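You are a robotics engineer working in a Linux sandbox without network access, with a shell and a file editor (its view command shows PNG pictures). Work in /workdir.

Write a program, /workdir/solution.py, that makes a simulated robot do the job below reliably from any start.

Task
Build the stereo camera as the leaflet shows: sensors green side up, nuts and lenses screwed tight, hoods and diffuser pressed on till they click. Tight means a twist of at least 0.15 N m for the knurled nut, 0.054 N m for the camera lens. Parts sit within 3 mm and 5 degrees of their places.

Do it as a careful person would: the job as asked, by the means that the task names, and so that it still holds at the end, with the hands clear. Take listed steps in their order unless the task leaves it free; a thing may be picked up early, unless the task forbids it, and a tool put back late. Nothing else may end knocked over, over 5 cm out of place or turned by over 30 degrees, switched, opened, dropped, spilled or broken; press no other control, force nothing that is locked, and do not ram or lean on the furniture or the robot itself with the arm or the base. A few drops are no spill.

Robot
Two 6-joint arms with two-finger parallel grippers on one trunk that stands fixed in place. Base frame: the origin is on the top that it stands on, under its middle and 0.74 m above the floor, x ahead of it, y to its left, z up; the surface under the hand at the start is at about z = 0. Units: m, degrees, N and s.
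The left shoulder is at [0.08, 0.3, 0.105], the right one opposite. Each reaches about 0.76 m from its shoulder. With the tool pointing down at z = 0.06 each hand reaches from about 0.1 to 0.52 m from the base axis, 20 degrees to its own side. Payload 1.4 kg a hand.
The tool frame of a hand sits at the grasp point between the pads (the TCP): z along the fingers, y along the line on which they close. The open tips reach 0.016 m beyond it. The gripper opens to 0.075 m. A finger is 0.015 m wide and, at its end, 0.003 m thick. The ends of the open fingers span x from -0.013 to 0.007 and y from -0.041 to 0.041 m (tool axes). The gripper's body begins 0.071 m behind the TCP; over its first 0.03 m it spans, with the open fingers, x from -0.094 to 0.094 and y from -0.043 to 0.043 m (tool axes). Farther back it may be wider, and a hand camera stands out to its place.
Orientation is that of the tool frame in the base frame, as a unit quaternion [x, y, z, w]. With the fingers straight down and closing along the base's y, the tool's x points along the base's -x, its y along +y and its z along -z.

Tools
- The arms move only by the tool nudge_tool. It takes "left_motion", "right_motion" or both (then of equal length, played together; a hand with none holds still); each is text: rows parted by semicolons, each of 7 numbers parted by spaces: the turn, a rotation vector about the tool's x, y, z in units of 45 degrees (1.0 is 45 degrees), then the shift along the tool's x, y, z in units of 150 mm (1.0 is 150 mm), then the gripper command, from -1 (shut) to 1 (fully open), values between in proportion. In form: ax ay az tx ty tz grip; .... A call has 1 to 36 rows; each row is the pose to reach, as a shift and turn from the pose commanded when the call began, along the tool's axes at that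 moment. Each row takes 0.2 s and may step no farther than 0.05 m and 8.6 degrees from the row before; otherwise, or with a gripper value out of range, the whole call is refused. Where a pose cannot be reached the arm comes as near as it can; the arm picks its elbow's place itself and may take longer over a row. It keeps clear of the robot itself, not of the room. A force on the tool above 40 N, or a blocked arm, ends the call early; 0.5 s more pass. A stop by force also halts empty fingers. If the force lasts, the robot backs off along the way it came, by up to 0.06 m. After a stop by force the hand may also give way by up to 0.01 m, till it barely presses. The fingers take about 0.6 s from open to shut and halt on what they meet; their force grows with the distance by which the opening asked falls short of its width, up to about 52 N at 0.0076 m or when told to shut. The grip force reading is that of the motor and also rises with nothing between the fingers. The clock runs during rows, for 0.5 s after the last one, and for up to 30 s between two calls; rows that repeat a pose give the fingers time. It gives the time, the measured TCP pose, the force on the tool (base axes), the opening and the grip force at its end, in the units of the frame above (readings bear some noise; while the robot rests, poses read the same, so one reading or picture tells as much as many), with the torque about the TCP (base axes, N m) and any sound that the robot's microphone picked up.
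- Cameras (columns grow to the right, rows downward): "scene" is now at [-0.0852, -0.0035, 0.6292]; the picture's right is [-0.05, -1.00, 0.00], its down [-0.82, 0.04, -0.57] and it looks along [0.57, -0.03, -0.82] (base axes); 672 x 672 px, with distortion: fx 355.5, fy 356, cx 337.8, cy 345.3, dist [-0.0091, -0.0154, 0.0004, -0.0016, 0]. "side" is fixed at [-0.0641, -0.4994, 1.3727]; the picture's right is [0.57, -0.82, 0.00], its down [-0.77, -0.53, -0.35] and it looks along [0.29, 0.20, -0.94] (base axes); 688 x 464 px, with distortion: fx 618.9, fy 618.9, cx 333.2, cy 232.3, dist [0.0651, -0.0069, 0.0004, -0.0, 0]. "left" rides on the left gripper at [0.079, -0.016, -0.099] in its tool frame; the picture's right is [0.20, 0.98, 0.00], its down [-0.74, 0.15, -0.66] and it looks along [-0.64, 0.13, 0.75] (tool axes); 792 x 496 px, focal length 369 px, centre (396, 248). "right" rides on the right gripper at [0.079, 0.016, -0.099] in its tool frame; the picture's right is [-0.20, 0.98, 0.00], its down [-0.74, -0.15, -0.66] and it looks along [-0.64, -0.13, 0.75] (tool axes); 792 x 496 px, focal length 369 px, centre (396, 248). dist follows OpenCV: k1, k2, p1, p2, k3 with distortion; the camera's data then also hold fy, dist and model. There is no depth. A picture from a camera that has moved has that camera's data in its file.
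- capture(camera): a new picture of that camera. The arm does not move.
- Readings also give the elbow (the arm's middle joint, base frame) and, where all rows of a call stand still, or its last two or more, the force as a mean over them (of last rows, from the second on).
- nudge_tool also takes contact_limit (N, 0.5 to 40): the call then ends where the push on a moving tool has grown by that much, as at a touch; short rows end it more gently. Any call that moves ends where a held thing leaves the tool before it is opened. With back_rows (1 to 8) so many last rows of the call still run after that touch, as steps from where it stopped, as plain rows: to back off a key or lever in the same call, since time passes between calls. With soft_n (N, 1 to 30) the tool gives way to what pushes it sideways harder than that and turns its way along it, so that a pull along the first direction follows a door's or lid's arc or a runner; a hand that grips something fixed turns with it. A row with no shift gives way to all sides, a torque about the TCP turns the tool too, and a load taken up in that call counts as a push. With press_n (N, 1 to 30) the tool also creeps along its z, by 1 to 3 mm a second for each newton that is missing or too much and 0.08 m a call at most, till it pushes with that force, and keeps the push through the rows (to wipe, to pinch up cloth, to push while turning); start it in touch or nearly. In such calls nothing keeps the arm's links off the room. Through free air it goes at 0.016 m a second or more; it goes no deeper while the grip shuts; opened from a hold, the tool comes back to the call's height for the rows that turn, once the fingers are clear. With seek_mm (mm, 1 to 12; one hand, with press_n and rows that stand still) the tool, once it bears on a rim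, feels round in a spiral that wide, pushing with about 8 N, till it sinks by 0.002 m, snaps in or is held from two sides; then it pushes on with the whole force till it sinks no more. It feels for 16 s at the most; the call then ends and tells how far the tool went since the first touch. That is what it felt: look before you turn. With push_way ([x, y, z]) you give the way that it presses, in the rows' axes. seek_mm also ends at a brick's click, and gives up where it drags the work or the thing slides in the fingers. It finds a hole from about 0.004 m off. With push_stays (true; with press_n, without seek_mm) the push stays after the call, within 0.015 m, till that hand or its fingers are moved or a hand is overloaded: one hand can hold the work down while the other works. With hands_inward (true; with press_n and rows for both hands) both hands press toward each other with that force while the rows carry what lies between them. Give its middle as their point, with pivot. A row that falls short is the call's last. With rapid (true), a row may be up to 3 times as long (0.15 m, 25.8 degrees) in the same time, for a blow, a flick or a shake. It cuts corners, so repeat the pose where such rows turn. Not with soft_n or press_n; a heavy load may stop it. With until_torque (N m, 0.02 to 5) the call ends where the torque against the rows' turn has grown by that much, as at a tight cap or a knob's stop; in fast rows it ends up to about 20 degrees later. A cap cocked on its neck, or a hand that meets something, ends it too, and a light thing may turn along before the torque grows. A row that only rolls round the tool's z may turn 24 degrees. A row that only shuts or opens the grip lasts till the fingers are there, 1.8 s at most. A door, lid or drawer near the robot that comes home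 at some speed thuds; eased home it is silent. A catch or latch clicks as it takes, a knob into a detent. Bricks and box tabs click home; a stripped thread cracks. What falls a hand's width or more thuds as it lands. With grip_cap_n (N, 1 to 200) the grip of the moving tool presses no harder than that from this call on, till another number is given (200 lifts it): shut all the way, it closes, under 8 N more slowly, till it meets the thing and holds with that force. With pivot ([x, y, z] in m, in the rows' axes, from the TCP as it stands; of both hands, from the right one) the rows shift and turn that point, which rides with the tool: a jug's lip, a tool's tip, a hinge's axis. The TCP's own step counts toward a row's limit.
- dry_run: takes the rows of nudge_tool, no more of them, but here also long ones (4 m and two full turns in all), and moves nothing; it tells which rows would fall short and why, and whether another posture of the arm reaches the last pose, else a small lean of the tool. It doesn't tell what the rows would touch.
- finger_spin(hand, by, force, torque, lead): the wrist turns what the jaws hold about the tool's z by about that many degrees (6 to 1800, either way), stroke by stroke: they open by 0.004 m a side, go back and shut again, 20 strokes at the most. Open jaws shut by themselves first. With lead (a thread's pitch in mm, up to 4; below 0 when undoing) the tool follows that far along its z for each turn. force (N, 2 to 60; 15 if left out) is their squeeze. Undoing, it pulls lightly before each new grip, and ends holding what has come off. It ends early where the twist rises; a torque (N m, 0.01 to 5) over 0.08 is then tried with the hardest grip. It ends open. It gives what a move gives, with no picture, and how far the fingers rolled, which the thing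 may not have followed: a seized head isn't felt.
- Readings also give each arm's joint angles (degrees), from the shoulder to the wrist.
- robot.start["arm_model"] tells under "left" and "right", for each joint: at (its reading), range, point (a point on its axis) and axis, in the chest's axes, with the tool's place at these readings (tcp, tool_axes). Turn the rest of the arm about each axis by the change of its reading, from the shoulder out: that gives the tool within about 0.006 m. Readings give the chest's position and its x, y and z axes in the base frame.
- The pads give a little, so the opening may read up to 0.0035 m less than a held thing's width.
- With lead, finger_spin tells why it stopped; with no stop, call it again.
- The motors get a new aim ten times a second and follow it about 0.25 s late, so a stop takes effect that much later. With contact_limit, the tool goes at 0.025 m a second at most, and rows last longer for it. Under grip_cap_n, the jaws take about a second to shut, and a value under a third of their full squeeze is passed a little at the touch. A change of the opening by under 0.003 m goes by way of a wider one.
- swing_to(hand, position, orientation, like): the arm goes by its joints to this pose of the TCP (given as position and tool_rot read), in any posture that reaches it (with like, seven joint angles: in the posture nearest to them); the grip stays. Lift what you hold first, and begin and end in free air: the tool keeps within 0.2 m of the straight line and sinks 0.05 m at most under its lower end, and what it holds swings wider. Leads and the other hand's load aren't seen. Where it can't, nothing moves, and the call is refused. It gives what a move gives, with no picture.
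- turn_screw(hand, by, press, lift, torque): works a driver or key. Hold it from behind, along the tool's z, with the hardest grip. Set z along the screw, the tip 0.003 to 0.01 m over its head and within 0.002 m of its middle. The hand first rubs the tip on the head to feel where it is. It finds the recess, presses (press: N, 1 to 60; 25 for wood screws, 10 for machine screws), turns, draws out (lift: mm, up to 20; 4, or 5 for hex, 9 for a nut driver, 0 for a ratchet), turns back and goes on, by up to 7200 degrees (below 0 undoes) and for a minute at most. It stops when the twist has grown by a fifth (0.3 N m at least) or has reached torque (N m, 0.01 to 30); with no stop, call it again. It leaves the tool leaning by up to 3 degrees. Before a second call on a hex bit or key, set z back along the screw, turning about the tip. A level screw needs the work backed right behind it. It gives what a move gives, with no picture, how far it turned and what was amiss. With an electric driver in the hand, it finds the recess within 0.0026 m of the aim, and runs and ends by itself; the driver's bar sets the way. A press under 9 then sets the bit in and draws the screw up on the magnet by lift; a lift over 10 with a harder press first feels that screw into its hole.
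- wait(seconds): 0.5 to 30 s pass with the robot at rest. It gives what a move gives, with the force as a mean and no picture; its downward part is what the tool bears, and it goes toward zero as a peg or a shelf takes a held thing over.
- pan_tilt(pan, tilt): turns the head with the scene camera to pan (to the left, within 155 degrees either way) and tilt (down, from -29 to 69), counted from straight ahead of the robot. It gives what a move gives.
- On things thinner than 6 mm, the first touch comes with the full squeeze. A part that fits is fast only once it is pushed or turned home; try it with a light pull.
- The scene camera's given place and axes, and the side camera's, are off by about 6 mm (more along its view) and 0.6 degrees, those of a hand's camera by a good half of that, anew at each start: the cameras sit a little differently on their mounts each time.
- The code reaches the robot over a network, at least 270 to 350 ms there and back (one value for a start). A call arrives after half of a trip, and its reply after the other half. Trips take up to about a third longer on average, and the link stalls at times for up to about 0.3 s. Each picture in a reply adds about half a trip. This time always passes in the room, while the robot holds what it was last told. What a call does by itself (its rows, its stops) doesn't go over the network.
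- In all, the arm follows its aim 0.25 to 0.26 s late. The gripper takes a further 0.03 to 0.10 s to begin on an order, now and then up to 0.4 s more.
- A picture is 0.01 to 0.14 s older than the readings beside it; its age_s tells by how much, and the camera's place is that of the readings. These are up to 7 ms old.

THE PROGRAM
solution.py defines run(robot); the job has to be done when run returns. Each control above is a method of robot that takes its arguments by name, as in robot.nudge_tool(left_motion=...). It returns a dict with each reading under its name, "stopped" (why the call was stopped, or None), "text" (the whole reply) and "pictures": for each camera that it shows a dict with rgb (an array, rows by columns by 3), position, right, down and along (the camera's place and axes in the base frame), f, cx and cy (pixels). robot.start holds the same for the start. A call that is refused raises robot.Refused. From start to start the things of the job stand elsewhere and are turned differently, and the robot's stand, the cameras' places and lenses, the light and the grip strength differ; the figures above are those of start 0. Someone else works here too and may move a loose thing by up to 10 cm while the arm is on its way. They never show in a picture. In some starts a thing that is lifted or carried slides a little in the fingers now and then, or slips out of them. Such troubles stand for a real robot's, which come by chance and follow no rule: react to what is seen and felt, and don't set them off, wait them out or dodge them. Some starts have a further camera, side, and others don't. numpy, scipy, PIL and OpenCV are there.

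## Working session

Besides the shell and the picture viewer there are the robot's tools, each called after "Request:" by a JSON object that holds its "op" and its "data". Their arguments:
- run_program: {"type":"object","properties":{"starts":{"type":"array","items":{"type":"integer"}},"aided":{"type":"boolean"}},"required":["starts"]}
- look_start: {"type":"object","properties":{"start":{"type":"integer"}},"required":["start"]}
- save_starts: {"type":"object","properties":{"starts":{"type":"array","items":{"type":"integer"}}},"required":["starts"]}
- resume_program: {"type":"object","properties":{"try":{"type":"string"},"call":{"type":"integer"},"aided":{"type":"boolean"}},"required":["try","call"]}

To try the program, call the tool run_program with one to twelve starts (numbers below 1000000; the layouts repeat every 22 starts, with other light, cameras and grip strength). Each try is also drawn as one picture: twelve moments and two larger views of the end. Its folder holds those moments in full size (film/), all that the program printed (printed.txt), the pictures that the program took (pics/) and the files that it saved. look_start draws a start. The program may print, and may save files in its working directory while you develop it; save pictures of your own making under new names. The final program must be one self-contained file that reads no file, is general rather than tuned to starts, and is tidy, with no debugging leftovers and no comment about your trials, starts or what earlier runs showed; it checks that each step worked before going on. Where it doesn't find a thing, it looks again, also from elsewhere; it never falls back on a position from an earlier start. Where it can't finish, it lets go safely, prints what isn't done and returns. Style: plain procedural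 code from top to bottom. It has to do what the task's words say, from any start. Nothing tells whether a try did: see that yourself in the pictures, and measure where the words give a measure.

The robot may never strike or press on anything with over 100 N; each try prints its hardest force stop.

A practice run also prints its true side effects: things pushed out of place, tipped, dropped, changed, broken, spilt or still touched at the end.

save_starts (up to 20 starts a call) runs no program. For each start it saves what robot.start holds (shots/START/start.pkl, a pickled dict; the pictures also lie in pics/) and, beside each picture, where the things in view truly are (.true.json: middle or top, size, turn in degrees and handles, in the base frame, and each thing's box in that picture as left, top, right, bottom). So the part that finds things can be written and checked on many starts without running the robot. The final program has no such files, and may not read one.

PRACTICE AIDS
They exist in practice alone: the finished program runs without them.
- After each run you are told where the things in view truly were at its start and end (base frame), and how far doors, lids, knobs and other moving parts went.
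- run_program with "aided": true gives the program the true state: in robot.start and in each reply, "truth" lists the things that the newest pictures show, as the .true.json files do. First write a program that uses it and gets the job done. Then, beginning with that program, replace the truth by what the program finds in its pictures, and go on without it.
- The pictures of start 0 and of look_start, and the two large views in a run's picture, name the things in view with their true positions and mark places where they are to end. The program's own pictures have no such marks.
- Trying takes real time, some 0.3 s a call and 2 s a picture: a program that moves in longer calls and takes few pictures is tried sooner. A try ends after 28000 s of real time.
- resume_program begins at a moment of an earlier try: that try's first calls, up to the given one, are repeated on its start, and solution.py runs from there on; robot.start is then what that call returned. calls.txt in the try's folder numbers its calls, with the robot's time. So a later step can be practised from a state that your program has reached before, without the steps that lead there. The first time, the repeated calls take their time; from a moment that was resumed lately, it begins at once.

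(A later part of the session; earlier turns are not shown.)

```bash
cd /workdir; cat src/c_edges.py src/d_motion.py src/e_views.py
```

```text
# ---------------------------------------------------------------- fitting shapes to pictures

# The outline of the finger on the +y side, in tool axes, counted from its pad.
FINGER = np.array([(6.41, 23.47, -50.25), (6.52, 7.54, -12.58), (6.35, 2.7, 15.07),
                   (5.04, 0.3, 15.51), (-6.63, -0.33, 12.81), (-49.33, 2.16, -35.04)])


def project(view, points):
    """Pixels and depths of points."""
    X = apply(view.inverse, points)
    depth = np.maximum(X[..., 2], 1.0)
    return X[..., :2] / depth[..., None] * view.f + view.centre, depth


def place_camera(view, T):
    view.pose, view.inverse = T, inverse(T)


def on_level(view, pixels, z):
    """Where the rays through pixels meet the height z."""
    rays = (np.asarray(pixels, float) - view.centre) / view.f
    rays = np.concatenate([rays, np.ones_like(rays[..., :1])], -1) @ view.pose[:3, :3].T
    eye = view.pose[:3, 3]
    return eye + rays * ((z - eye[2]) / np.minimum(rays[..., 2:], -1e-3))


def segment(a, b, step):
    a, b = np.array(a, float), np.array(b, float)
    count = max(3, int(length(b - a) / step))
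    along = (np.arange(count)[:, None] + 0.5) / count
    return np.hstack([a + along * (b - a), np.tile((b - a) / length(b - a), (count, 1))])


def outline(shape, eye, step):
    """Points on a shape's edges and contours as seen from eye, each with its tangent."""
    out = []
    for e in shape:
        levels = {e.z0, e.z1}
        if e.kind == "box":
            corners = [(e.x + i * e.a, e.y + j * e.b) for i, j in ((-1, -1), (1, -1), (1, 1), (-1, 1))]
            out += [segment((*corners[i - 1], z), (*corners[i], z), step) for i in range(4) for z in levels]
            uprights = corners
        else:
            angles = np.linspace(0, 2 * np.pi, max(10, int(2 * np.pi * e.a / step)), endpoint=False)
            c, s, o = np.cos(angles), np.sin(angles), 0 * angles
            if e.a > 2.6 or e.z0 == e.z1:
                out += [np.c_[e.x + e.a * c, e.y + e.a * s, o + z, -s, c, o] for z in levels]
            toward = np.arctan2(eye[1] - e.y, eye[0] - e.x)
            aside = np.arccos(min(1, e.a / np.hypot(eye[0] - e.x, eye[1] - e.y)))
            uprights = [(e.x + e.a * np.cos(a), e.y + e.a * np.sin(a)) for a in (toward - aside, toward + aside)]
        if e.z1 - e.z0 > 7:
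            out += [segment((*p, e.z0), (*p, e.z1), step) for p in uprights]
    return np.vstack(out)


def hidden(shape, eye, points, grow=-0.15):
    """Which points lie behind the solids of a shape."""
    out = np.zeros(len(points), bool)
    d = eye - points + 1e-9
    for e in shape:
        if e.z0 == e.z1:
            continue
        offset = points[:, :2] - (e.x, e.y)
        spans = [((e.z0 - grow - points[:, 2]) / d[:, 2], (e.z1 + grow - points[:, 2]) / d[:, 2])]
        if e.kind == "box":
            spans += [((-h - grow - offset[:, i]) / d[:, i], (h + grow - offset[:, i]) / d[:, i])
                      for i, h in enumerate((e.a, e.b))]
        else:
            A, B = (d[:, :2] ** 2).sum(1), (offset * d[:, :2]).sum(1)
            root = np.sqrt(np.maximum(B * B - A * ((offset ** 2).sum(1) - (e.a + grow) ** 2), 0))
            spans.append(((-B - root) / A, (-B + root) / A))
        spans = np.sort(spans, axis=1)
        out |= np.minimum(spans[:, 1].min(0), 1) > np.maximum(spans[:, 0].max(0), 0)
    return out


def in_picture(view, pixels):
    """Which pixels lie in the picture and are not covered by the robot."""
    rows, columns = view.covered.shape
    u, v = np.round(pixels).astype(int).T
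    inside = (u > 3) & (u < columns - 4) & (v > 3) & (v < rows - 4)
    return inside & ~view.covered[np.clip(v, 0, rows - 1), np.clip(u, 0, columns - 1)]


def with_normals(view, T, edges):
    pixels = project(view, apply(T, edges[:, :3]))[0]
    tangents = project(view, apply(T, edges[:, :3] + 0.1 * edges[:, 3:]))[0] - pixels
    return edges[:, :3], pixels, tangents[:, ::-1] * (-1, 1) / (length(tangents)[:, None] + 1e-9)


def visible_edges(view, shape, T, others=(), spacing=4.0):
    """The visible edge points of a shape at T: in its own frame, as pixels, and their normals."""
    eye = view.pose[:3, 3]
    own_eye = apply(inverse(T), eye)
    edges = outline(shape, own_eye, spacing * max(project(view, T[:3, 3])[1], 120) / view.f)
    pixels, depth = project(view, apply(T, edges[:, :3]))
    edges = edges[in_picture(view, pixels) & (depth > 30)]
    edges = edges[~hidden(shape, own_eye, edges[:, :3])]
    for other, U in others:
        edges = edges[~hidden(other, apply(inverse(U), eye), apply(inverse(U) @ T, edges[:, :3]))]
    return with_normals(view, T, edges)


def nearest_edges(view, pixels, normals, reach):
    """For each pixel: how far along its normal the picture has an edge, and how clear it is."""
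    steps = np.arange(-reach - 1.5, reach + 1.6, 0.5)
    profile = 0
    for aside in (-1.2, 0, 1.2):
        at = ((pixels + aside * normals[:, ::-1] * (-1, 1))[:, None]
              + steps[:, None] * normals[:, None]).astype(np.float32)
        profile = profile + cv2.remap(view.smooth, at, None, cv2.INTER_LINEAR,
                                      borderMode=cv2.BORDER_REPLICATE) / 3
    slope, steps = length(profile[:, 2:] - profile[:, :-2]), steps[2:-2]
    before, here, after = slope[:, :-2], slope[:, 1:-1], slope[:, 2:]
    merit = ((here >= before) & (here > after)) * np.minimum(here, 20) * np.exp(-(steps / reach) ** 2)
    best = np.arange(len(pixels)), merit.argmax(1)
    a, b, c = before[best], here[best], after[best]
    found = merit[best] > 0
    return (found * (steps[best[1]] + 0.25 * (a - c) / np.minimum(a - 2 * b + c, -1e-6)),
            found * np.clip((b - 2) / 6, 0, 1))


def pixel_slopes(view, T, points):
    """How the pixels of points change with a twist of their frame T (N x 2 x 6)."""
    X = apply(view.inverse @ T, points)
    J = np.zeros((len(X), 2, 3))
    J[:, 0, 0] = J[:, 1, 1] = view.f / X[:, 2]
    J[:, :, 2] = -view.f * X[:, :2] / X[:, 2:] ** 2
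    J = J @ (view.inverse @ T)[:3, :3]
    return np.concatenate([J, np.cross(points[:, None], J)], axis=2)


def best_shift(view, pixels, normals, reach):
    """The shift within reach that lays most of the edge points on edges of the picture."""
    corner = np.floor(pixels.min(0)).astype(int) - reach - 2
    size = np.ceil(pixels.max(0)).astype(int) + reach + 3 - corner
    patch = cv2.warpAffine(view.smooth, np.float32([[1, 0, -corner[0]], [0, 1, -corner[1]]]),
                           tuple(size), borderMode=cv2.BORDER_REPLICATE)
    gx, gy = cv2.Sobel(patch, -1, 1, 0) / 8, cv2.Sobel(patch, -1, 0, 1) / 8
    xx, xy, yy = (gx * gx).sum(2), (gx * gy).sum(2), (gy * gy).sum(2)
    bins = np.round(np.arctan2(normals[:, 1], normals[:, 0]) / np.pi * 8).astype(int) % 8
    score = np.zeros((2 * reach + 1, 2 * reach + 1), np.float32)
    for k in set(bins):
        c, s = np.cos(k * np.pi / 8), np.sin(k * np.pi / 8)
        across = c * c * xx + 2 * c * s * xy + s * s * yy
        strength = np.clip(np.sqrt(np.maximum(2 * across - xx - yy, 0)) / 7, 0, 1).astype(np.float32)
        strength = cv2.GaussianBlur(strength, (0, 0), 1.2)
        for u, v in np.round(pixels[bins == k]).astype(int) - corner - reach:
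            score += strength[v:v + 2 * reach + 1, u:u + 2 * reach + 1]
    v, u = np.unravel_index(score.argmax(), score.shape)
    return np.array([u - reach, v - reach]), score.max() / len(pixels)


def fit_edges(view, edges_at, T, sigma, search=0, reaches=(4, 3, 2, 2, 1.5)):
    """Moves T, by about sigma in its own axes, till the edges_at(T) lie on the picture's.

    Returns the pose, the share of the edges that was found, and the pose's covariance.
    """
    prior, start = np.diag(1 / np.square(sigma)), T
    support, covariance = 0.0, np.diag(np.square(sigma))
    for reach in ([None] if search else []) + list(reaches):
        points, pixels, normals = edges_at(T)
        if len(points) < 12:
            return start, 0.0, covariance
        if reach is None:
            offsets, clear = normals @ best_shift(view, pixels, normals, search)[0], np.ones(len(points))
        else:
            offsets, clear = nearest_edges(view, pixels, normals, reach)
        J = np.einsum("ni,nij->nj", normals, pixel_slopes(view, T, points))
        step, drift = np.zeros(6), untwist(inverse(start) @ T)
        for _ in range(4):
            weights = clear / (1 + ((offsets - J @ step) / (0.35 * (reach or 99))) ** 2)
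            weights = weights * 6 * min(1, 40 / len(points))
            covariance = np.linalg.inv(J.T @ (J * weights[:, None]) + prior)
            step = covariance @ (J.T @ (weights * offsets) - prior @ drift)
        T = T @ twist(step)
        support = np.mean((np.abs(offsets - J @ step) < 1.0) & (clear > 0.25))
    return T, support, covariance


def fit_shape(view, shape, T, sigma, others=(), **options):
    return fit_edges(view, lambda U: visible_edges(view, shape, U, others), T, sigma, **options)


def finger_points(opening, side):
    return (FINGER + (0, opening / 2, 0)) * (1, side, 1)


def finger_edges(view, opening, T):
    lines = [finger_points(opening, side) for side in (-1, 1)]
    edges = np.vstack([segment(a, b, 1.2) for line in lines for a, b in zip(line, line[1:])])
    return with_normals(view, T, edges[edges[:, 2] > -25])


def gripper_mask(view, tool, opening):
    """The pixels that a hand's own gripper covers in its camera."""
    mask = np.zeros(view.smooth.shape[:2], np.uint8)
    body = [(x, y, z) for x in (-45, 0) for y in (-50, 50) for z in (-85, -68)]
    for points in (*(np.vstack([finger_points(opening, side), [(x, side * (opening / 2 + 27), -64) for x in (-50, 7)]])
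                     for side in (-1, 1)), body):
        corners = project(view, apply(tool, points))[0]
        cv2.fillConvexPoly(mask, cv2.convexHull(np.round(corners).astype(np.int32)), 1)
    return cv2.dilate(mask, np.ones((7, 7), np.uint8)) > 0


# ---------------------------------------------------------------- moving

def note(world, reply):
    """Keeps the readings of a reply."""
    for hand, arm in world.arms.items():
        arm.reading = frame(Rotation.from_quat(reply[hand + "_tool_rot"]).as_matrix(),
                            1000 * np.array(reply[hand + "_position"]))
        arm.opening = 1000 * reply[hand + "_opening"]
        arm.force = np.array(reply[hand + "_ft_force"])
        arm.torque = np.array(reply[hand + "_wrist_torque"])
    world.clicks += "snap" in str(reply.get("heard"))
    return reply


def tool_pose(arm):
    return true_pose(arm, arm.reading)


def straight(A, B, step=40.0, angle=7.5 * DEG):
    """Poses on the straight way from A to B, without A."""
    distance, turned = apart(A, B)
    count = max(1, int(np.ceil(max(distance / step, turned / angle))))
    rotation = untwist(inverse(A) @ B)[3:]
    return [frame(A[:3, :3] @ turn(rotation * t), A[:3, 3] + t * (B[:3, 3] - A[:3, 3]))
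            for t in np.arange(1, count + 1) / count]


def play(world, arm, commands, opening=None, step=40.0, **options):
    """Moves the tool through commanded poses, by at most step a row. False if it was stopped."""
    if opening is not None:
        arm.grip = np.clip(opening / 37.5 - 1, -1, 1)
    angle = (22 if options.get("rapid") else 8) * DEG
    poses = [T for A, B in zip([arm.command, *commands], commands) for T in straight(A, B, step, angle)]
    for first in range(0, len(poses), 36):
        steps = [untwist(inverse(arm.command) @ T) for T in poses[first:first + 36]]
        rows = "; ".join(" ".join(f"{v:.6f}" for v in (*s[3:] / (45 * DEG), *s[:3] / 150, arm.grip))
                         for s in steps)
        reply = note(world, world.robot.nudge_tool(**{arm.hand + "_motion": rows}, **options))
        stopped = bool(reply["stopped"]) or any("out of reach" in key for key in reply)
        arm.command = arm.reading if stopped else poses[first:first + 36][-1]
        if arm.load and arm.opening < arm.load.width - 6:
            arm.load = None
            raise Setback("the part left the fingers")
        if stopped:
            return False
    return True


def follow(world, arm, poses, **options):
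    """Moves the tool through true poses."""
    if not play(world, arm, [reading_for(arm, T) for T in poses], **options):
        raise Setback("the arm was stopped on its way")


def settle(world, arm, goal, within=0.6, tries=3):
    """Shakes off the joints' friction till the fingertips stand over where they do at the goal."""
    command, wanted = arm.command, reading_for(arm, goal)
    for attempt in range(tries):
        if length((apply(arm.reading, (0, 0, TIP)) - apply(wanted, (0, 0, TIP)))[:2]) < within:
            break
        lack = untwist(inverse(arm.reading) @ wanted) * (1 + 0.4 * attempt)
        play(world, arm, [command @ twist(lack)] * 2 + [command])


def set_opening(world, arm, opening, **options):
    play(world, arm, [arm.command], opening, **options)


def take_aim(world, arm):
    """Makes the present pose the commanded one."""
    arm.command = arm.reading
    note(world, world.robot.swing_to(hand=arm.hand, position=list(arm.command[:3, 3] / 1000),
                                     orientation=list(Rotation.from_matrix(arm.command[:3, :3]).as_quat())))


def leaned(hand, T, angle):
    """T leaned forward about the TCP, away from the arm's base."""
    out = (T[:3, 3] - T[:3, :3] @ WRIST_TO_TCP - arm_base(hand))[:2]
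    return frame(turn(angle * np.r_[out[1], -out[0], 0] / length(out)) @ T[:3, :3], T[:3, 3])


def within_reach(arm, T):
    """T, leaned forward as little as lets the arm get there; None if that does not help."""
    for angle in np.arange(0, 36, 3) * DEG:
        if slack(joints_at(arm, leaned(arm.hand, T, angle))) > 0:
            return leaned(arm.hand, T, angle)
    return None


# ---------------------------------------------------------------- pictures and calibration

def given_pose(picture):
    axes = np.c_[picture["right"], picture["down"], picture["along"]]
    return frame(Rotation.from_matrix(axes).as_matrix(), 1000 * np.array(picture["position"]))


def camera_motion(shot):
    """Where a shot's camera stood, and how that moves with each of its errors (shift, turn)."""
    owner = shot.owner
    if owner.hand is None:
        T = shot.given @ twist(owner.error)
        axes, centre = T[:3, :3].T, T[:3, 3]
        return T, np.block([[axes, 0 * axes], [np.cross(centre, axes), axes]])
    tool, points, axes = true_chain(owner, shot.q, shot.load)
    joints, unit = np.c_[np.cross(points, axes), axes], np.eye(3)
    return tool @ owner.mount, np.block([[joints], [joints[1:5] * shot.load[:, None]], [unit, 0 * unit],
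                                         [np.cross(arm_base(owner.hand), unit), unit]])


def refresh(view):
    """Brings a view up to date with the calibration."""
    place_camera(view, camera_motion(view.shot)[0])
    if view.shot.owner.hand:
        view.tool = view.pose @ inverse(view.shot.owner.mount)
        view.covered = gripper_mask(view, view.tool, view.opening)
    return view


def look(world, owner):
    """Takes a picture with an arm's camera or with the head's."""
    name = owner.hand or "scene"
    picture = world.robot.capture(camera=name)["pictures"][name]
    rgb, f, centre = picture["rgb"], picture["f"], np.array([picture["cx"], picture["cy"]]) - 0.5
    if "dist" in picture:
        lens = [np.array([[f, 0, centre[0]], [0, fy, centre[1]], [0, 0, 1]]) for fy in (picture["fy"], f)]
        rgb = cv2.undistort(rgb, lens[0], np.array(picture["dist"]), None, lens[1])
    shot = Record(owner=owner, given=given_pose(picture), f=f, centre=centre)
    view = Record(shot=shot, rgb=rgb, f=f, centre=centre, covered=np.zeros(rgb.shape[:2], bool), tones=tones_of(rgb),
                  joints={hand: joints_for(hand, arm.reading) for hand, arm in world.arms.items()},
                  smooth=cv2.GaussianBlur(np.sqrt(rgb.astype(np.float32) + 8) * 16, (0, 0), 0.7))
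    if owner.hand:
        shot.q = joints_for(owner.hand, shot.given @ inverse(owner.given_mount))
        shot.load = gravity_load(owner.hand, shot.q)
        view.opening = owner.opening
    return refresh(view)


def add_sighting(world, view, thing, T):
    """Records that a thing on the table shows as if it stood at T."""
    points = np.array([[0, 0, 0.7 * thing.kind.height]])
    if "plate" in thing.kind.name:
        points = visible_edges(view, thing.kind.shape, T)[0]
        points = points[np.argsort(points[:, 0])[np.linspace(0, len(points) - 1, 6).astype(int)]]
    for point, pixel in zip(points, project(view, apply(T, points))[0]):
        world.sightings.append(Record(shot=view.shot, spot=thing.spot, point=point, pixel=pixel))


def calibrate(world, rounds=3):
    """Finds the errors of arms and head, and the things' places, that best explain all sightings."""
    seen = world.sightings
    owners = [*world.arms.values(), world.head]
    spots = list({id(s.spot): s.spot for s in seen}.values())
    shots = {id(s.shot): s.shot for s in seen}
    sizes = [len(o.error) for o in owners] + [3] * len(spots)
    columns = {id(item): np.arange(end - size, end)
               for item, size, end in zip(owners + spots, sizes, np.cumsum(sizes))}
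    prior = np.concatenate([o.sigma for o in owners] + [(200, 200, 0.5)] * len(spots)) ** -2.0
    f = np.array([s.shot.f for s in seen])
    measured = np.array([s.pixel - s.shot.centre for s in seen]) / f[:, None]
    for number in range(rounds):
        cameras = {key: camera_motion(shot) for key, shot in shots.items()}
        C = np.array([cameras[id(s.shot)][0] for s in seen])
        X = np.array([apply(s.spot.pose, s.point) for s in seen])
        moves = np.zeros((len(seen), 3, len(prior)))
        for s, x, move in zip(seen, X, moves):
            motion, arm = cameras[id(s.shot)][1], x - s.spot.pose[:3, 3]
            skew = np.array([[0, -x[2], x[1]], [x[2], 0, -x[0]], [-x[1], x[0], 0]])
            move[:, columns[id(s.shot.owner)]] = skew @ motion[:, 3:].T - motion[:, :3].T
            move[:2, columns[id(s.spot)]] = (1, 0, -arm[1]), (0, 1, arm[0])
        local = np.einsum("nji,nj->ni", C[:, :3, :3], X - C[:, :3, 3])
        moves = np.einsum("nji,njk->nik", C[:, :3, :3], moves)
        expected = local[:, :2] / local[:, 2:]
        noise = np.hypot(0.0025, 0.4 / local[:, 2:])
        misfit = (measured - expected) / noise
        J = (moves[:, :2] - expected[:, :, None] * moves[:, 2:]) / (local[:, 2:] * noise)[:, :, None]
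        weights = np.repeat(1 / (1 + (length(misfit) / (2 * 2 ** (rounds - 1 - number))) ** 2), 2)
        J, errors = J.reshape(-1, len(prior)), np.concatenate([o.error for o in owners] + [np.zeros(3 * len(spots))])
        step = np.linalg.solve(J.T @ (J * weights[:, None]) + np.diag(prior),
                               J.T @ (weights * misfit.ravel()) - prior * errors)
        for owner in owners:
            owner.error = owner.error + step[columns[id(owner)]]
        for spot in spots:
            dx, dy, dyaw = step[columns[id(spot)]]
            spot.pose = pose(dx, dy) @ spot.pose @ pose(yaw=dyaw)
    return length(misfit)


def calibrate_mount(arm, view):
    """Finds the camera's place on the hand from the fingers' outline; False if that is not clear."""
    sigma = (3, 3, 3, 0.3 * DEG, 0.3 * DEG, 0.3 * DEG)
    fits = [fit_edges(view, lambda T: finger_edges(view, view.opening, T),
                      twist([*depth * view.pose[:3, 2], 0, 0, 0]) @ view.tool, sigma, search=25)
            for depth in (-6, 0, 6)]
    tool, support, _ = max(fits, key=lambda fit: fit[1])
    if support > 0.7:
        arm.mount = inverse(tool) @ view.pose
    return support > 0.7


def new_world(robot):
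    start = robot.start
    world = Record(robot=robot, things=[], sightings=[], arms={}, leaflet=None, seen=new_map(), bare=new_map(),
                   to_do=[(step, place) for step in STEPS for place in step.places], placed=False, clicks=0,
                   work_kind=KINDS["back plate"], work_yaw=0.0,
                   head=Record(hand=None, error=np.zeros(6), sigma=np.r_[5, 5, 8, np.full(3, 0.6 * DEG)]))
    for hand in SIDE:
        world.arms[hand] = Record(hand=hand, error=np.zeros(16), sigma=ARM_ERROR, grip=1.0, load=None)
    note(world, start)
    for hand, arm in world.arms.items():
        arm.command = arm.reading
        arm.mount = arm.given_mount = inverse(arm.reading) @ given_pose(start["pictures"][hand])
    return world
```

```bash
cd /workdir; cat src/f_detect.py src/g_space.py
```

```text
# ---------------------------------------------------------------- finding things in pictures

CELL, MAP_CORNER, MAP_SIZE = 2.0, np.array([-400.0, -950.0]), (700, 950)
LEAFLET = np.array([(0, -210, 0), (0, 210, 0), (149, 210, 257), (149, -210, 257),
                    (185, -210, 0), (185, 210, 0)], float)


def tones_of(rgb):
    """Brightness, redness and greenness of each pixel against those of the blue table top."""
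    logs = np.log(cv2.GaussianBlur(rgb.astype(np.float32), (0, 0), 0.7) + 8)
    tones = logs @ np.float32([[1 / 3, 1, -0.5], [1 / 3, 0, 1], [1 / 3, -1, -0.5]])
    bright, red, green = tones[::4, ::4].reshape(-1, 3).T
    bluish = (bright > 3.9) & (red < -0.12) & (red > -0.6) & (green > 0) & (green < -0.4 * red)
    if bluish.sum() < 200:
        return tones - np.float32([4.85, -0.28, 0.06])
    return tones - np.median(np.c_[bright, red, green][bluish], axis=0).astype(np.float32)


def likeness(tones, colour):
    best = 0
    for ranges in COLOURS[colour]:
        low, high = np.float32(ranges[::2]), np.float32(ranges[1::2])
        off = [(channel - np.clip(channel, a, b)) / np.float32(soft)
               for channel, a, b, soft in zip(cv2.split(tones), low, high, (0.15, 0.06, 0.035))]
        best = np.maximum(best, cv2.exp(-np.minimum(off[0] ** 2 + off[1] ** 2 + off[2] ** 2, 20)))
    return best


def to_cells(xy):
    return (np.asarray(xy)[..., :2] - MAP_CORNER) / CELL


def from_above(view, image, z=0.0, step=1):
    """An image of a view laid out on the map (every step-th cell), as if all it shows were at the height z."""
    lens = np.array([[view.f, 0, view.centre[0]], [0, view.f, view.centre[1]], [0, 0, 1]])
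    plane = np.array([[CELL * step, 0, MAP_CORNER[0]], [0, CELL * step, MAP_CORNER[1]], [0, 0, z], [0, 0, 1]])
    H = lens @ view.inverse[:3] @ plane
    columns, rows = MAP_SIZE[0] // step, MAP_SIZE[1] // step
    laid = cv2.warpPerspective(np.float32(image), H, (columns, rows), flags=cv2.INTER_LINEAR | cv2.WARP_INVERSE_MAP)
    depth = np.float32(H[2, 0] * np.arange(columns)) + np.float32(H[2, 1] * np.arange(rows)[:, None] + H[2, 2])
    return laid * ((depth > 30) & (depth < 3.2 * (view.pose[2, 3] - z)))


def fill_hull(image, pixels, value):
    corners = np.round(np.clip(pixels, -5000, 5000) * 8).astype(np.int32)
    cv2.fillConvexPoly(image, cv2.convexHull(corners), value, shift=3)


def rim(e, z, grow=0.0):
    """The corners of a solid's cross-section at the height z."""
    angles = np.arange(16) * np.pi / 8
    unit = [(-1, -1), (1, -1), (1, 1), (-1, 1)] if e.kind == "box" else np.c_[np.cos(angles), np.sin(angles)]
    return np.c_[np.multiply(unit, (e.a + grow, e.b + grow)) + (e.x, e.y), np.full(len(unit), z)]


def corners_of(e, grow=0.0):
    return np.vstack([rim(e, e.z0, grow), rim(e, e.z1, grow)])


def painted(view, shape, T, size):
    """The shape's silhouette in a square view, and the part of it that has each colour."""
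    names = [ANY, *COLOURS]
    labels, eye = np.zeros((size, size), np.uint8), apply(inverse(T), view.pose[:3, 3])
    for e in sorted(shape, key=lambda e: e.z1 * np.sign(eye[2])):
        if e.z1 > e.z0:
            fill_hull(labels, project(view, apply(T, corners_of(e)))[0], 1 + names.index(e.side))
        if eye[2] > e.z1:
            fill_hull(labels, project(view, apply(T, rim(e, e.z1)))[0], 1 + names.index(e.top))
    return labels > 0, {names[k - 1]: labels == k for k in np.unique(labels) if k > 1}


def match_colours(view, kind, poses, reach):
    """Of the poses, each shifted by up to reach, the one that best fits the colours; and how well."""
    middle = apply(poses[0], (0, 0, kind.shape[0].z1 / 2))
    scale = max(1.1, kind.radius / 40)
    half, slide = int((np.hypot(kind.radius, kind.height * 0.75) + 8) / scale), int(np.ceil(reach / scale))
    along = middle - view.pose[:3, 3]
    right = np.cross(view.pose[:3, 1], along)
    axes = np.array([v / length(v) for v in (right, np.cross(along, right), along)]).T
    patch = Record(f=length(along) / scale, centre=np.full(2, float(half)))
    place_camera(patch, frame(axes, view.pose[:3, 3]))
    grid = np.dstack([*np.meshgrid(*[np.arange(-half - slide, half + slide + 1) / patch.f] * 2)])
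    source = project(view, apply(patch.pose, 100 * np.dstack([grid, np.ones(grid.shape[:2])])))[0].astype(np.float32)
    tones = cv2.remap(view.tones, source, None, cv2.INTER_LINEAR)
    seen = cv2.remap(np.uint8(~view.covered), source, None, cv2.INTER_NEAREST) > 0
    maps = {colour: np.where(seen, likeness(tones, colour), np.float32(0.5))
            for colour in {"table", "wood"} | {c for e in kind.shape for c in (e.top, e.side) if c}}
    ground = np.maximum(maps["table"], maps["wood"] * (1.0 if kind.rest else 0.5))

    def share(likely, mask):
        return cv2.matchTemplate(likely, np.float32(mask / mask.sum()), cv2.TM_CCORR)

    best = 0.0, poses[0]
    for T in poses:
        silhouette, colours = painted(patch, kind.shape, T, 2 * half + 1)
        away = cv2.distanceTransform(np.uint8(~silhouette), cv2.DIST_L2, 3)
        weights = {colour: np.sqrt(mask.sum()) for colour, mask in colours.items()}
        score = sum(weights[c] * share(maps[c], colours[c]) for c in colours) / sum(weights.values())
        score = score * share(ground, (away > 1.5) & (away < 5))
        row, column = np.unravel_index(score.argmax(), score.shape)
        if score.max() > best[0]:
            moved = on_level(patch, patch.centre + (column - slide, row - slide), middle[2]) - middle
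            best = score.max(), pose(*moved) @ T
    return best


def seeds_of(view, kind):
    """Places within reach where the picture has a blob of the kind's colour and size, with table round it."""
    for colour in {kind.colour, "table"} - set(view.likely):
        view.likely[colour] = likeness(view.tones, colour) * ~view.covered
    step = 2 if kind.radius < 50 else 5
    blob, ground = (from_above(view, view.likely[colour], kind.rest + 0.7 * kind.shape[0].z1, step)
                    for colour in (kind.colour, "table"))
    size = int(1.9 * kind.radius / CELL / step) | 1
    near = cv2.GaussianBlur(cv2.blur(blob, (size, size)), (0, 0), size / 6)
    wide = 2 * size + 9
    peaks = ((near == cv2.dilate(near, np.ones((size // 2 | 1,) * 2))) & (near > 0.12)
             & (cv2.blur(ground, (wide, wide)) > 0.25) & (near > 1.5 * cv2.blur(blob, (wide, wide))))
    seeds = np.argwhere(peaks)[:, ::-1] * step * CELL + MAP_CORNER
    return [seed for seed in seeds if min(length(seed - arm_base(hand)[:2]) for hand in SIDE) < 830]


def table_sigma(kind, place=4.0, height=0.5):
    """How far a thing that stands on the table may be from where it is expected."""
    return place, place, height, 0.3 * DEG, 0.3 * DEG, 4 * DEG if kind.period else 1e-3


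def detect(view, kinds, around=None):
    """The things of these kinds that a view shows, best first; around = (place, distance) limits the search."""
    found, view.likely = [], {}
    for kind in kinds:
        yaws = np.arange(0, kind.period or 0.01, min(4.5 / kind.radius, 15 * DEG) if kind.radius < 50 else 4 * DEG)
        for seed in seeds_of(view, kind):
            if around is None or length(seed - around[0][:2]) < around[1]:
                colours, T = match_colours(view, kind, [pose(*seed, kind.rest, yaw) for yaw in yaws],
                                           5 + 0.3 * kind.radius)
                if colours > 0.4:
                    T, edges, _ = fit_shape(view, kind.shape, T, table_sigma(kind), reaches=(3, 2, 1.5))
                    found.append(Record(kind=kind, pose=T, colours=colours, edges=edges,
                                        score=0.7 * colours + 0.3 * edges, thing=None,
                                        grain=length(T[:3, 3] - view.pose[:3, 3]) / view.f))
    kept = []
    for one in sorted(found, key=lambda one: -one.score):
        if not any(overlap(one.kind, one.pose, other.kind, other.pose) for other in kept):
            kept.append(one)
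    return kept


def overlap(kind, T, other, U):
    """Whether the bodies of two things at T and U would lie in each other."""
    if other.radius > kind.radius:
        return overlap(other, U, kind, T)
    x, y, _ = np.abs(apply(inverse(T), U[:3, 3]))
    return np.hypot(max(0, x - kind.shape[0].a + kind.width / 2), y) < 0.45 * (kind.width + other.width)


def find_leaflet(views):
    """The pose of the leaflet's foot, from the paper that the views show and the table before it."""
    def on_face(across, up):
        return np.array([(u * 0.5, a, u * 0.866) for a in across for u in up])

    across, up = np.linspace(-195, 195, 9), np.linspace(12, 285, 7)
    face, foot = on_face(across, up), on_face(across, [0]) - (15, 0, 0)
    beside = np.vstack([on_face((-225, 225), up[2:]), on_face(across, [312])])
    layers = []
    for view in views:
        paper = cv2.morphologyEx(likeness(view.tones, "paper"), cv2.MORPH_CLOSE, np.ones((9, 9)))
        table = likeness(view.tones, "table")
        layers.append([cv2.GaussianBlur(layer * ~view.covered, (0, 0), 2)
                       for layer in (2 * paper - 1 - table, 2 * table - 1 - paper, 0.3 - paper)])

    def best_of(xs, ys, yaws):
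        best, places = (-np.inf,), np.array([(x, y, 0) for x in xs for y in ys], np.float32)
        for yaw in yaws:
            score, turned = 0, pose(yaw=yaw)
            for view, images in zip(views, layers):
                to_eye = view.pose[:3, 3] - places - apply(turned, face.mean(0))
                facing = to_eye @ apply(turned, (-0.866, 0, 0.5)) / length(to_eye)
                for image, points, weight in zip(images, (face, foot, beside), (1, 2, 1.5)):
                    pixels = np.float32(project(view, places[:, None] + apply(turned, points))[0])
                    score = score + weight * np.maximum(facing, 0) * cv2.remap(image, pixels, None, cv2.INTER_LINEAR).sum(1)
            best = max(best, (score.max(), *places[score.argmax(), :2], yaw))
        return best[1:]

    x, y, yaw = best_of(np.arange(100, 900, 25), np.arange(-700, 700, 25), np.arange(-130, 131, 6) * DEG)
    for step in (8, 3):
        steps = np.arange(-4, 5) * step
        x, y, yaw = best_of(x + steps, y + steps, yaw + steps * 0.2 * DEG)
    return pose(x, y, 0, yaw)


def fill_solid(view, mask, corners):
    """Marks where a convex solid shows, as far as it lies before the camera."""
    pixels, depth = project(view, corners)
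    if depth.min() <= 25 < depth.max():
        pixels, depth = project(view, np.linspace(corners[:, None], corners[None], 12).reshape(-1, 3))
    if depth.max() > 25:
        fill_hull(mask, pixels[depth > 25], 1)


def cover(world, view):
    """Marks the pixels of a view where the robot or the leaflet is in the way."""
    mask = np.uint8(view.covered)
    balls = [robot_balls(hand, q)[:8 if hand == view.shot.owner.hand else None] for hand, q in view.joints.items()]
    solids = [ball[:3] + (ball[3] + 4) * BALL for ball in np.vstack([MAST, *balls])]
    solids += [corners_of(foot, 5) for foot in ARM_FEET]
    if world.leaflet is not None:
        solids.append(apply(world.leaflet, LEAFLET * (1, 1.03, 1.03)))
    for corners in solids:
        fill_solid(view, mask, corners)
    view.covered = mask > 0
    return view


BALL = np.array([p / length(p) for p in np.mgrid[-1:2, -1:2, -1:2].reshape(3, -1).T if p.any()])


# ---------------------------------------------------------------- room to move

CRUISE = 60.0  # whatever lies loose on the table is lower than this
TALL = 150.0  # the height assumed for large unknown things
OUTWARD = (40, 20, 0, -20, -40)  # bearings for a folded arm, in degrees


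def finger_cloud():
    """Points on the +y finger and its carriage, counted from its pad."""
    points = []
    for z in (TIP, 12.8, 6, 0, -6, -12.6, -20, -28, -35, -50, -71):
        back = np.interp(-z, (-TIP, -12.8, 35, 50), (0, -6.6, -49, -94))
        thickness = np.interp(-z, (-TIP, 12.6, 50), (2.7, 7.5, 27))
        points += [(x, y, z) for x in np.linspace(back, 6.4, 3 + int(-back / 11)) for y in (0, thickness)]
    return np.array(points)


FINGER_CLOUD = finger_cloud()
HAND_BODY = np.mgrid[-94:6:4j, -43:43:3j, -95:-71:2j].reshape(3, -1).T
HAND_CAMERA = np.mgrid[-12:12:3j, -12:12:3j, -22:0:2j].reshape(3, -1).T


def hand_points(arm, opening, load=None):
    """Points on a hand and on what it holds, in the tool's frame."""
    points = [(FINGER_CLOUD + (0, opening / 2, 0)) * (1, side, 1) for side in (-1, 1)]
    points += [HAND_BODY, apply(arm.mount, HAND_CAMERA)]
    if load:
        points.append(apply(load.pose, outline(load.kind.shape, np.array([1e3, 0, 1e3]), 14)[:, :3]))
    return np.vstack(points)


def new_map(dtype=bool):
    return np.zeros(MAP_SIZE[::-1], dtype)


def map_at(image, points):
    column, row = np.clip(np.round(to_cells(points)).astype(int), 0, np.array(MAP_SIZE) - 1).T
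    return image[row, column]


def map_points(mask, step=1):
    return np.argwhere(mask[::step, ::step])[:, ::-1] * step * CELL + MAP_CORNER


def widened(image, margin):
    return cv2.dilate(image, cv2.getStructuringElement(cv2.MORPH_ELLIPSE, (2 * int(margin / CELL) + 1,) * 2))


def map_table(world, view):
    """Adds to the maps of where the table has been in view, and where it was bare."""
    seen = from_above(view, ~view.covered) > 0.9
    world.seen |= seen
    world.bare |= seen & (from_above(view, likeness(view.tones, "table")) > 0.5)


def map_room(world):
    """Finds the table top in the maps, and the planes that bound the leaflet and the wall behind it."""
    patches = cv2.morphologyEx(np.uint8(world.bare), cv2.MORPH_OPEN, np.ones((15, 15)))
    _, labels, stats, _ = cv2.connectedComponentsWithStats(patches)
    corners = cv2.boxPoints(cv2.minAreaRect(np.float32(map_points(labels == 1 + stats[1:, cv2.CC_STAT_AREA].argmax()))))
    outward = [np.r_[a - b, 0] / length(a - b) for a, b in zip(corners, np.roll(corners, 1, axis=0))]
    outward = max(outward, key=lambda way: way @ world.leaflet[:3, 0])
    top = new_map(np.uint8)
    fill_hull(top, to_cells(corners), 1)
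    world.table = top > 0
    faces = np.array([(-0.866, 0, 0.5, 0), (0.99, 0, 0.139, -183), (0, 1, 0, -210), (0, -1, 0, -210), (0, 0, 1, -257)])
    world.solids = [faces @ inverse(world.leaflet), np.array([[*-outward, (corners @ outward[:2]).max() + 10]])]


def heights_of(placed):
    """A map of the heights of shapes, each given with its pose."""
    heights = new_map(np.float32)
    tops = [apply(T, rim(e, e.z1)) for shape, T in placed for e in shape if e.z1 > e.z0]
    for top in sorted(tops, key=lambda top: top[0, 2]):
        fill_hull(heights, to_cells(top), float(top[:, 2].mean()))
    return heights


def obstacles(world, without=None, idle=False):
    """What is in the way: height maps with a tight and a wide margin, and a map of unknown things.

    With idle, each arm reckons with the other one as folded up.
    """
    fixed = [(ARM_FEET + [rod(0, 0, 0, 20, 60, ANY)], pose())]
    known = heights_of(fixed + [(thing.kind.shape, thing.spot.pose) for thing in world.things])
    explained = np.uint8(known > 0)
    fill_hull(explained, to_cells(apply(world.leaflet, LEAFLET)), 1)
    unknown = world.table & world.seen & ~world.bare
    tall = cv2.morphologyEx(np.uint8(unknown & (widened(explained, 24) == 0)), cv2.MORPH_OPEN, np.ones((41, 41)))
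    if without:
        known = heights_of(fixed + [(thing.kind.shape, thing.spot.pose) for thing in world.things if thing is not without])
    heights = np.maximum(known, TALL * np.float32(tall))
    return Record(tight=widened(heights, 2), wide=widened(heights, 14), solids=world.solids,
                  clutter=world.table & ~world.bare & (widened(explained, 6) == 0),
                  others={hand: np.vstack([MAST, robot_balls(other.hand, other.rest if idle else
                                                             joints_for(other.hand, other.reading))])
                          for hand, other in zip(world.arms, list(world.arms.values())[::-1])})


def intrusion(space, arm, q, points, tight=False):
    """How deep the arm at these readings, with these points on its hand, reaches into anything."""
    heights, floor, margin = (space.tight, -1, 6) if tight else (space.wide, CRUISE, 18)
    hand = apply(true_chain(arm, q, gravity_load(arm.hand, q))[0], points)
    links = arm_balls(arm.hand, q)
    balls = np.vstack([np.c_[hand, np.zeros(len(hand))], links[4:]])
    tops = map_at(heights, balls)
    depths = [np.maximum(tops + (-0.5 if tight else 10), floor) - balls[:, 2] + balls[:, 3]]
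    depths += [margin + balls[:, 3] - (balls[:, :3] @ faces[:, :3].T + faces[:, 3]).max(1) for faces in space.solids]
    for some, others in ((balls[::-3], space.others[arm.hand] + (0, 0, 0, margin)), (balls[:len(hand):3], links[:6])):
        depths.append(some[:, 3:] + others[:, 3] - length(some[:, None, :3] - others[:, :3]))
    return max(depth.max() for depth in depths)


def ladder(space, arm, T, points, way=UP):
    """Poses from T out along a way, leaned where the arm is short, till the hand is clear of everything."""
    poses = []
    for distance in np.arange(0, 200, 10):
        U = within_reach(arm, pose(*distance * way) @ T)
        if U is None:
            break
        poses.append(U)
        if intrusion(space, arm, joints_at(arm, U), points) <= 0:
            break
    return poses


def rise(world, space, arm, way=UP):
    """Lifts the hand till it is clear of everything."""
    points = hand_points(arm, arm.opening, arm.load)
    poses = ladder(space, arm, true_pose(arm, arm.command), points, way)
    if len(poses) > 1:
        follow(world, arm, poses[1:])


def by_joints(hand, stations):
    """Joint angles in small steps from station to station, without the first."""
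    out = []
    for a, b in zip(stations, stations[1:]):
        fine = [chain(hand, q)[0] for q in np.linspace(a, b, 9)]
        distance, turned = np.max([apart(A, B) for A, B in zip(fine, fine[1:])], axis=0) * 8
        out += list(np.linspace(a, b, 2 + int(max(distance / 34, turned / (7 * DEG))))[1:])
    return out


def tucked(bearing):
    return np.r_[bearing, DEG * np.array([-20, 20, -8, 0, 0])]


def detours(hand, start, goal):
    """Stations to pass between two sets of joint angles, the shortest detours first."""
    def drawn_in(q, share, roll):
        return np.r_[q[:5] + share * (tucked(q[0]) - q)[:5], roll]

    yield []
    for lift in DEG * np.array([3, 7, 14]):
        yield [q - (0, lift, 0, 0, 0, 0) for q in (start, goal)]
    for share in (0.3, 0.6, 1.0):
        for first, second in ((start[5], goal[5]), (0, 0)):
            yield [drawn_in(start, share, first), drawn_in(goal, share, second)]
    random = np.random.default_rng(0)
    for _ in range(30):
        yield [drawn_in(q, random.uniform(0, 1), random.uniform(-1.6, 1.6)) + random.normal(0, 10 * DEG, 6)
               for q in (start, goal)]


def route(space, arm, goal, points):
    """Joint angles on a free way to the goal's. Only next to its ends may it lack the wide margin."""
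    start, best = joints_for(arm.hand, arm.command), (np.inf, None)
    for stations in detours(arm.hand, start, goal):
        if any(slack(q) < 0 for q in stations):
            continue
        way = by_joints(arm.hand, [start, *stations, goal])
        depths = np.array([intrusion(space, arm, q, points) for q in way])
        if depths.max() <= 2:
            return way
        free = np.flatnonzero(depths <= 2)
        if len(free) and free[-1] - free[0] + 1 == len(free) and np.clip(depths, 0, 40).sum() < best[0]:
            best = np.clip(depths, 0, 40).sum(), way
    if best[1] is None:
        raise Setback("no free way was found")
    return best[1]


def travel(world, space, arm, goal, opening=None):
    """Takes the hand up and over to the goal's joint angles."""
    rise(world, space, arm)
    way = route(space, arm, goal, hand_points(arm, max(arm.opening, opening or 0), arm.load))
    if not play(world, arm, [chain(arm.hand, q)[0] for q in way], opening):
        raise Setback("the arm was stopped on its way")


def tuck(world, arm, bearings=OUTWARD):
    """Folds an arm up, turned outward as far as there is room."""
    space, points = obstacles(world), hand_points(arm, arm.opening, arm.load)
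    postures = [tucked(SIDE[arm.hand] * bearing * DEG) for bearing in bearings]
    arm.rest = min(postures, key=lambda q: max(0, intrusion(space, arm, q, points)))
    if np.abs(joints_for(arm.hand, arm.command) - arm.rest).max() > 3 * DEG:
        travel(world, space, arm, arm.rest)
```

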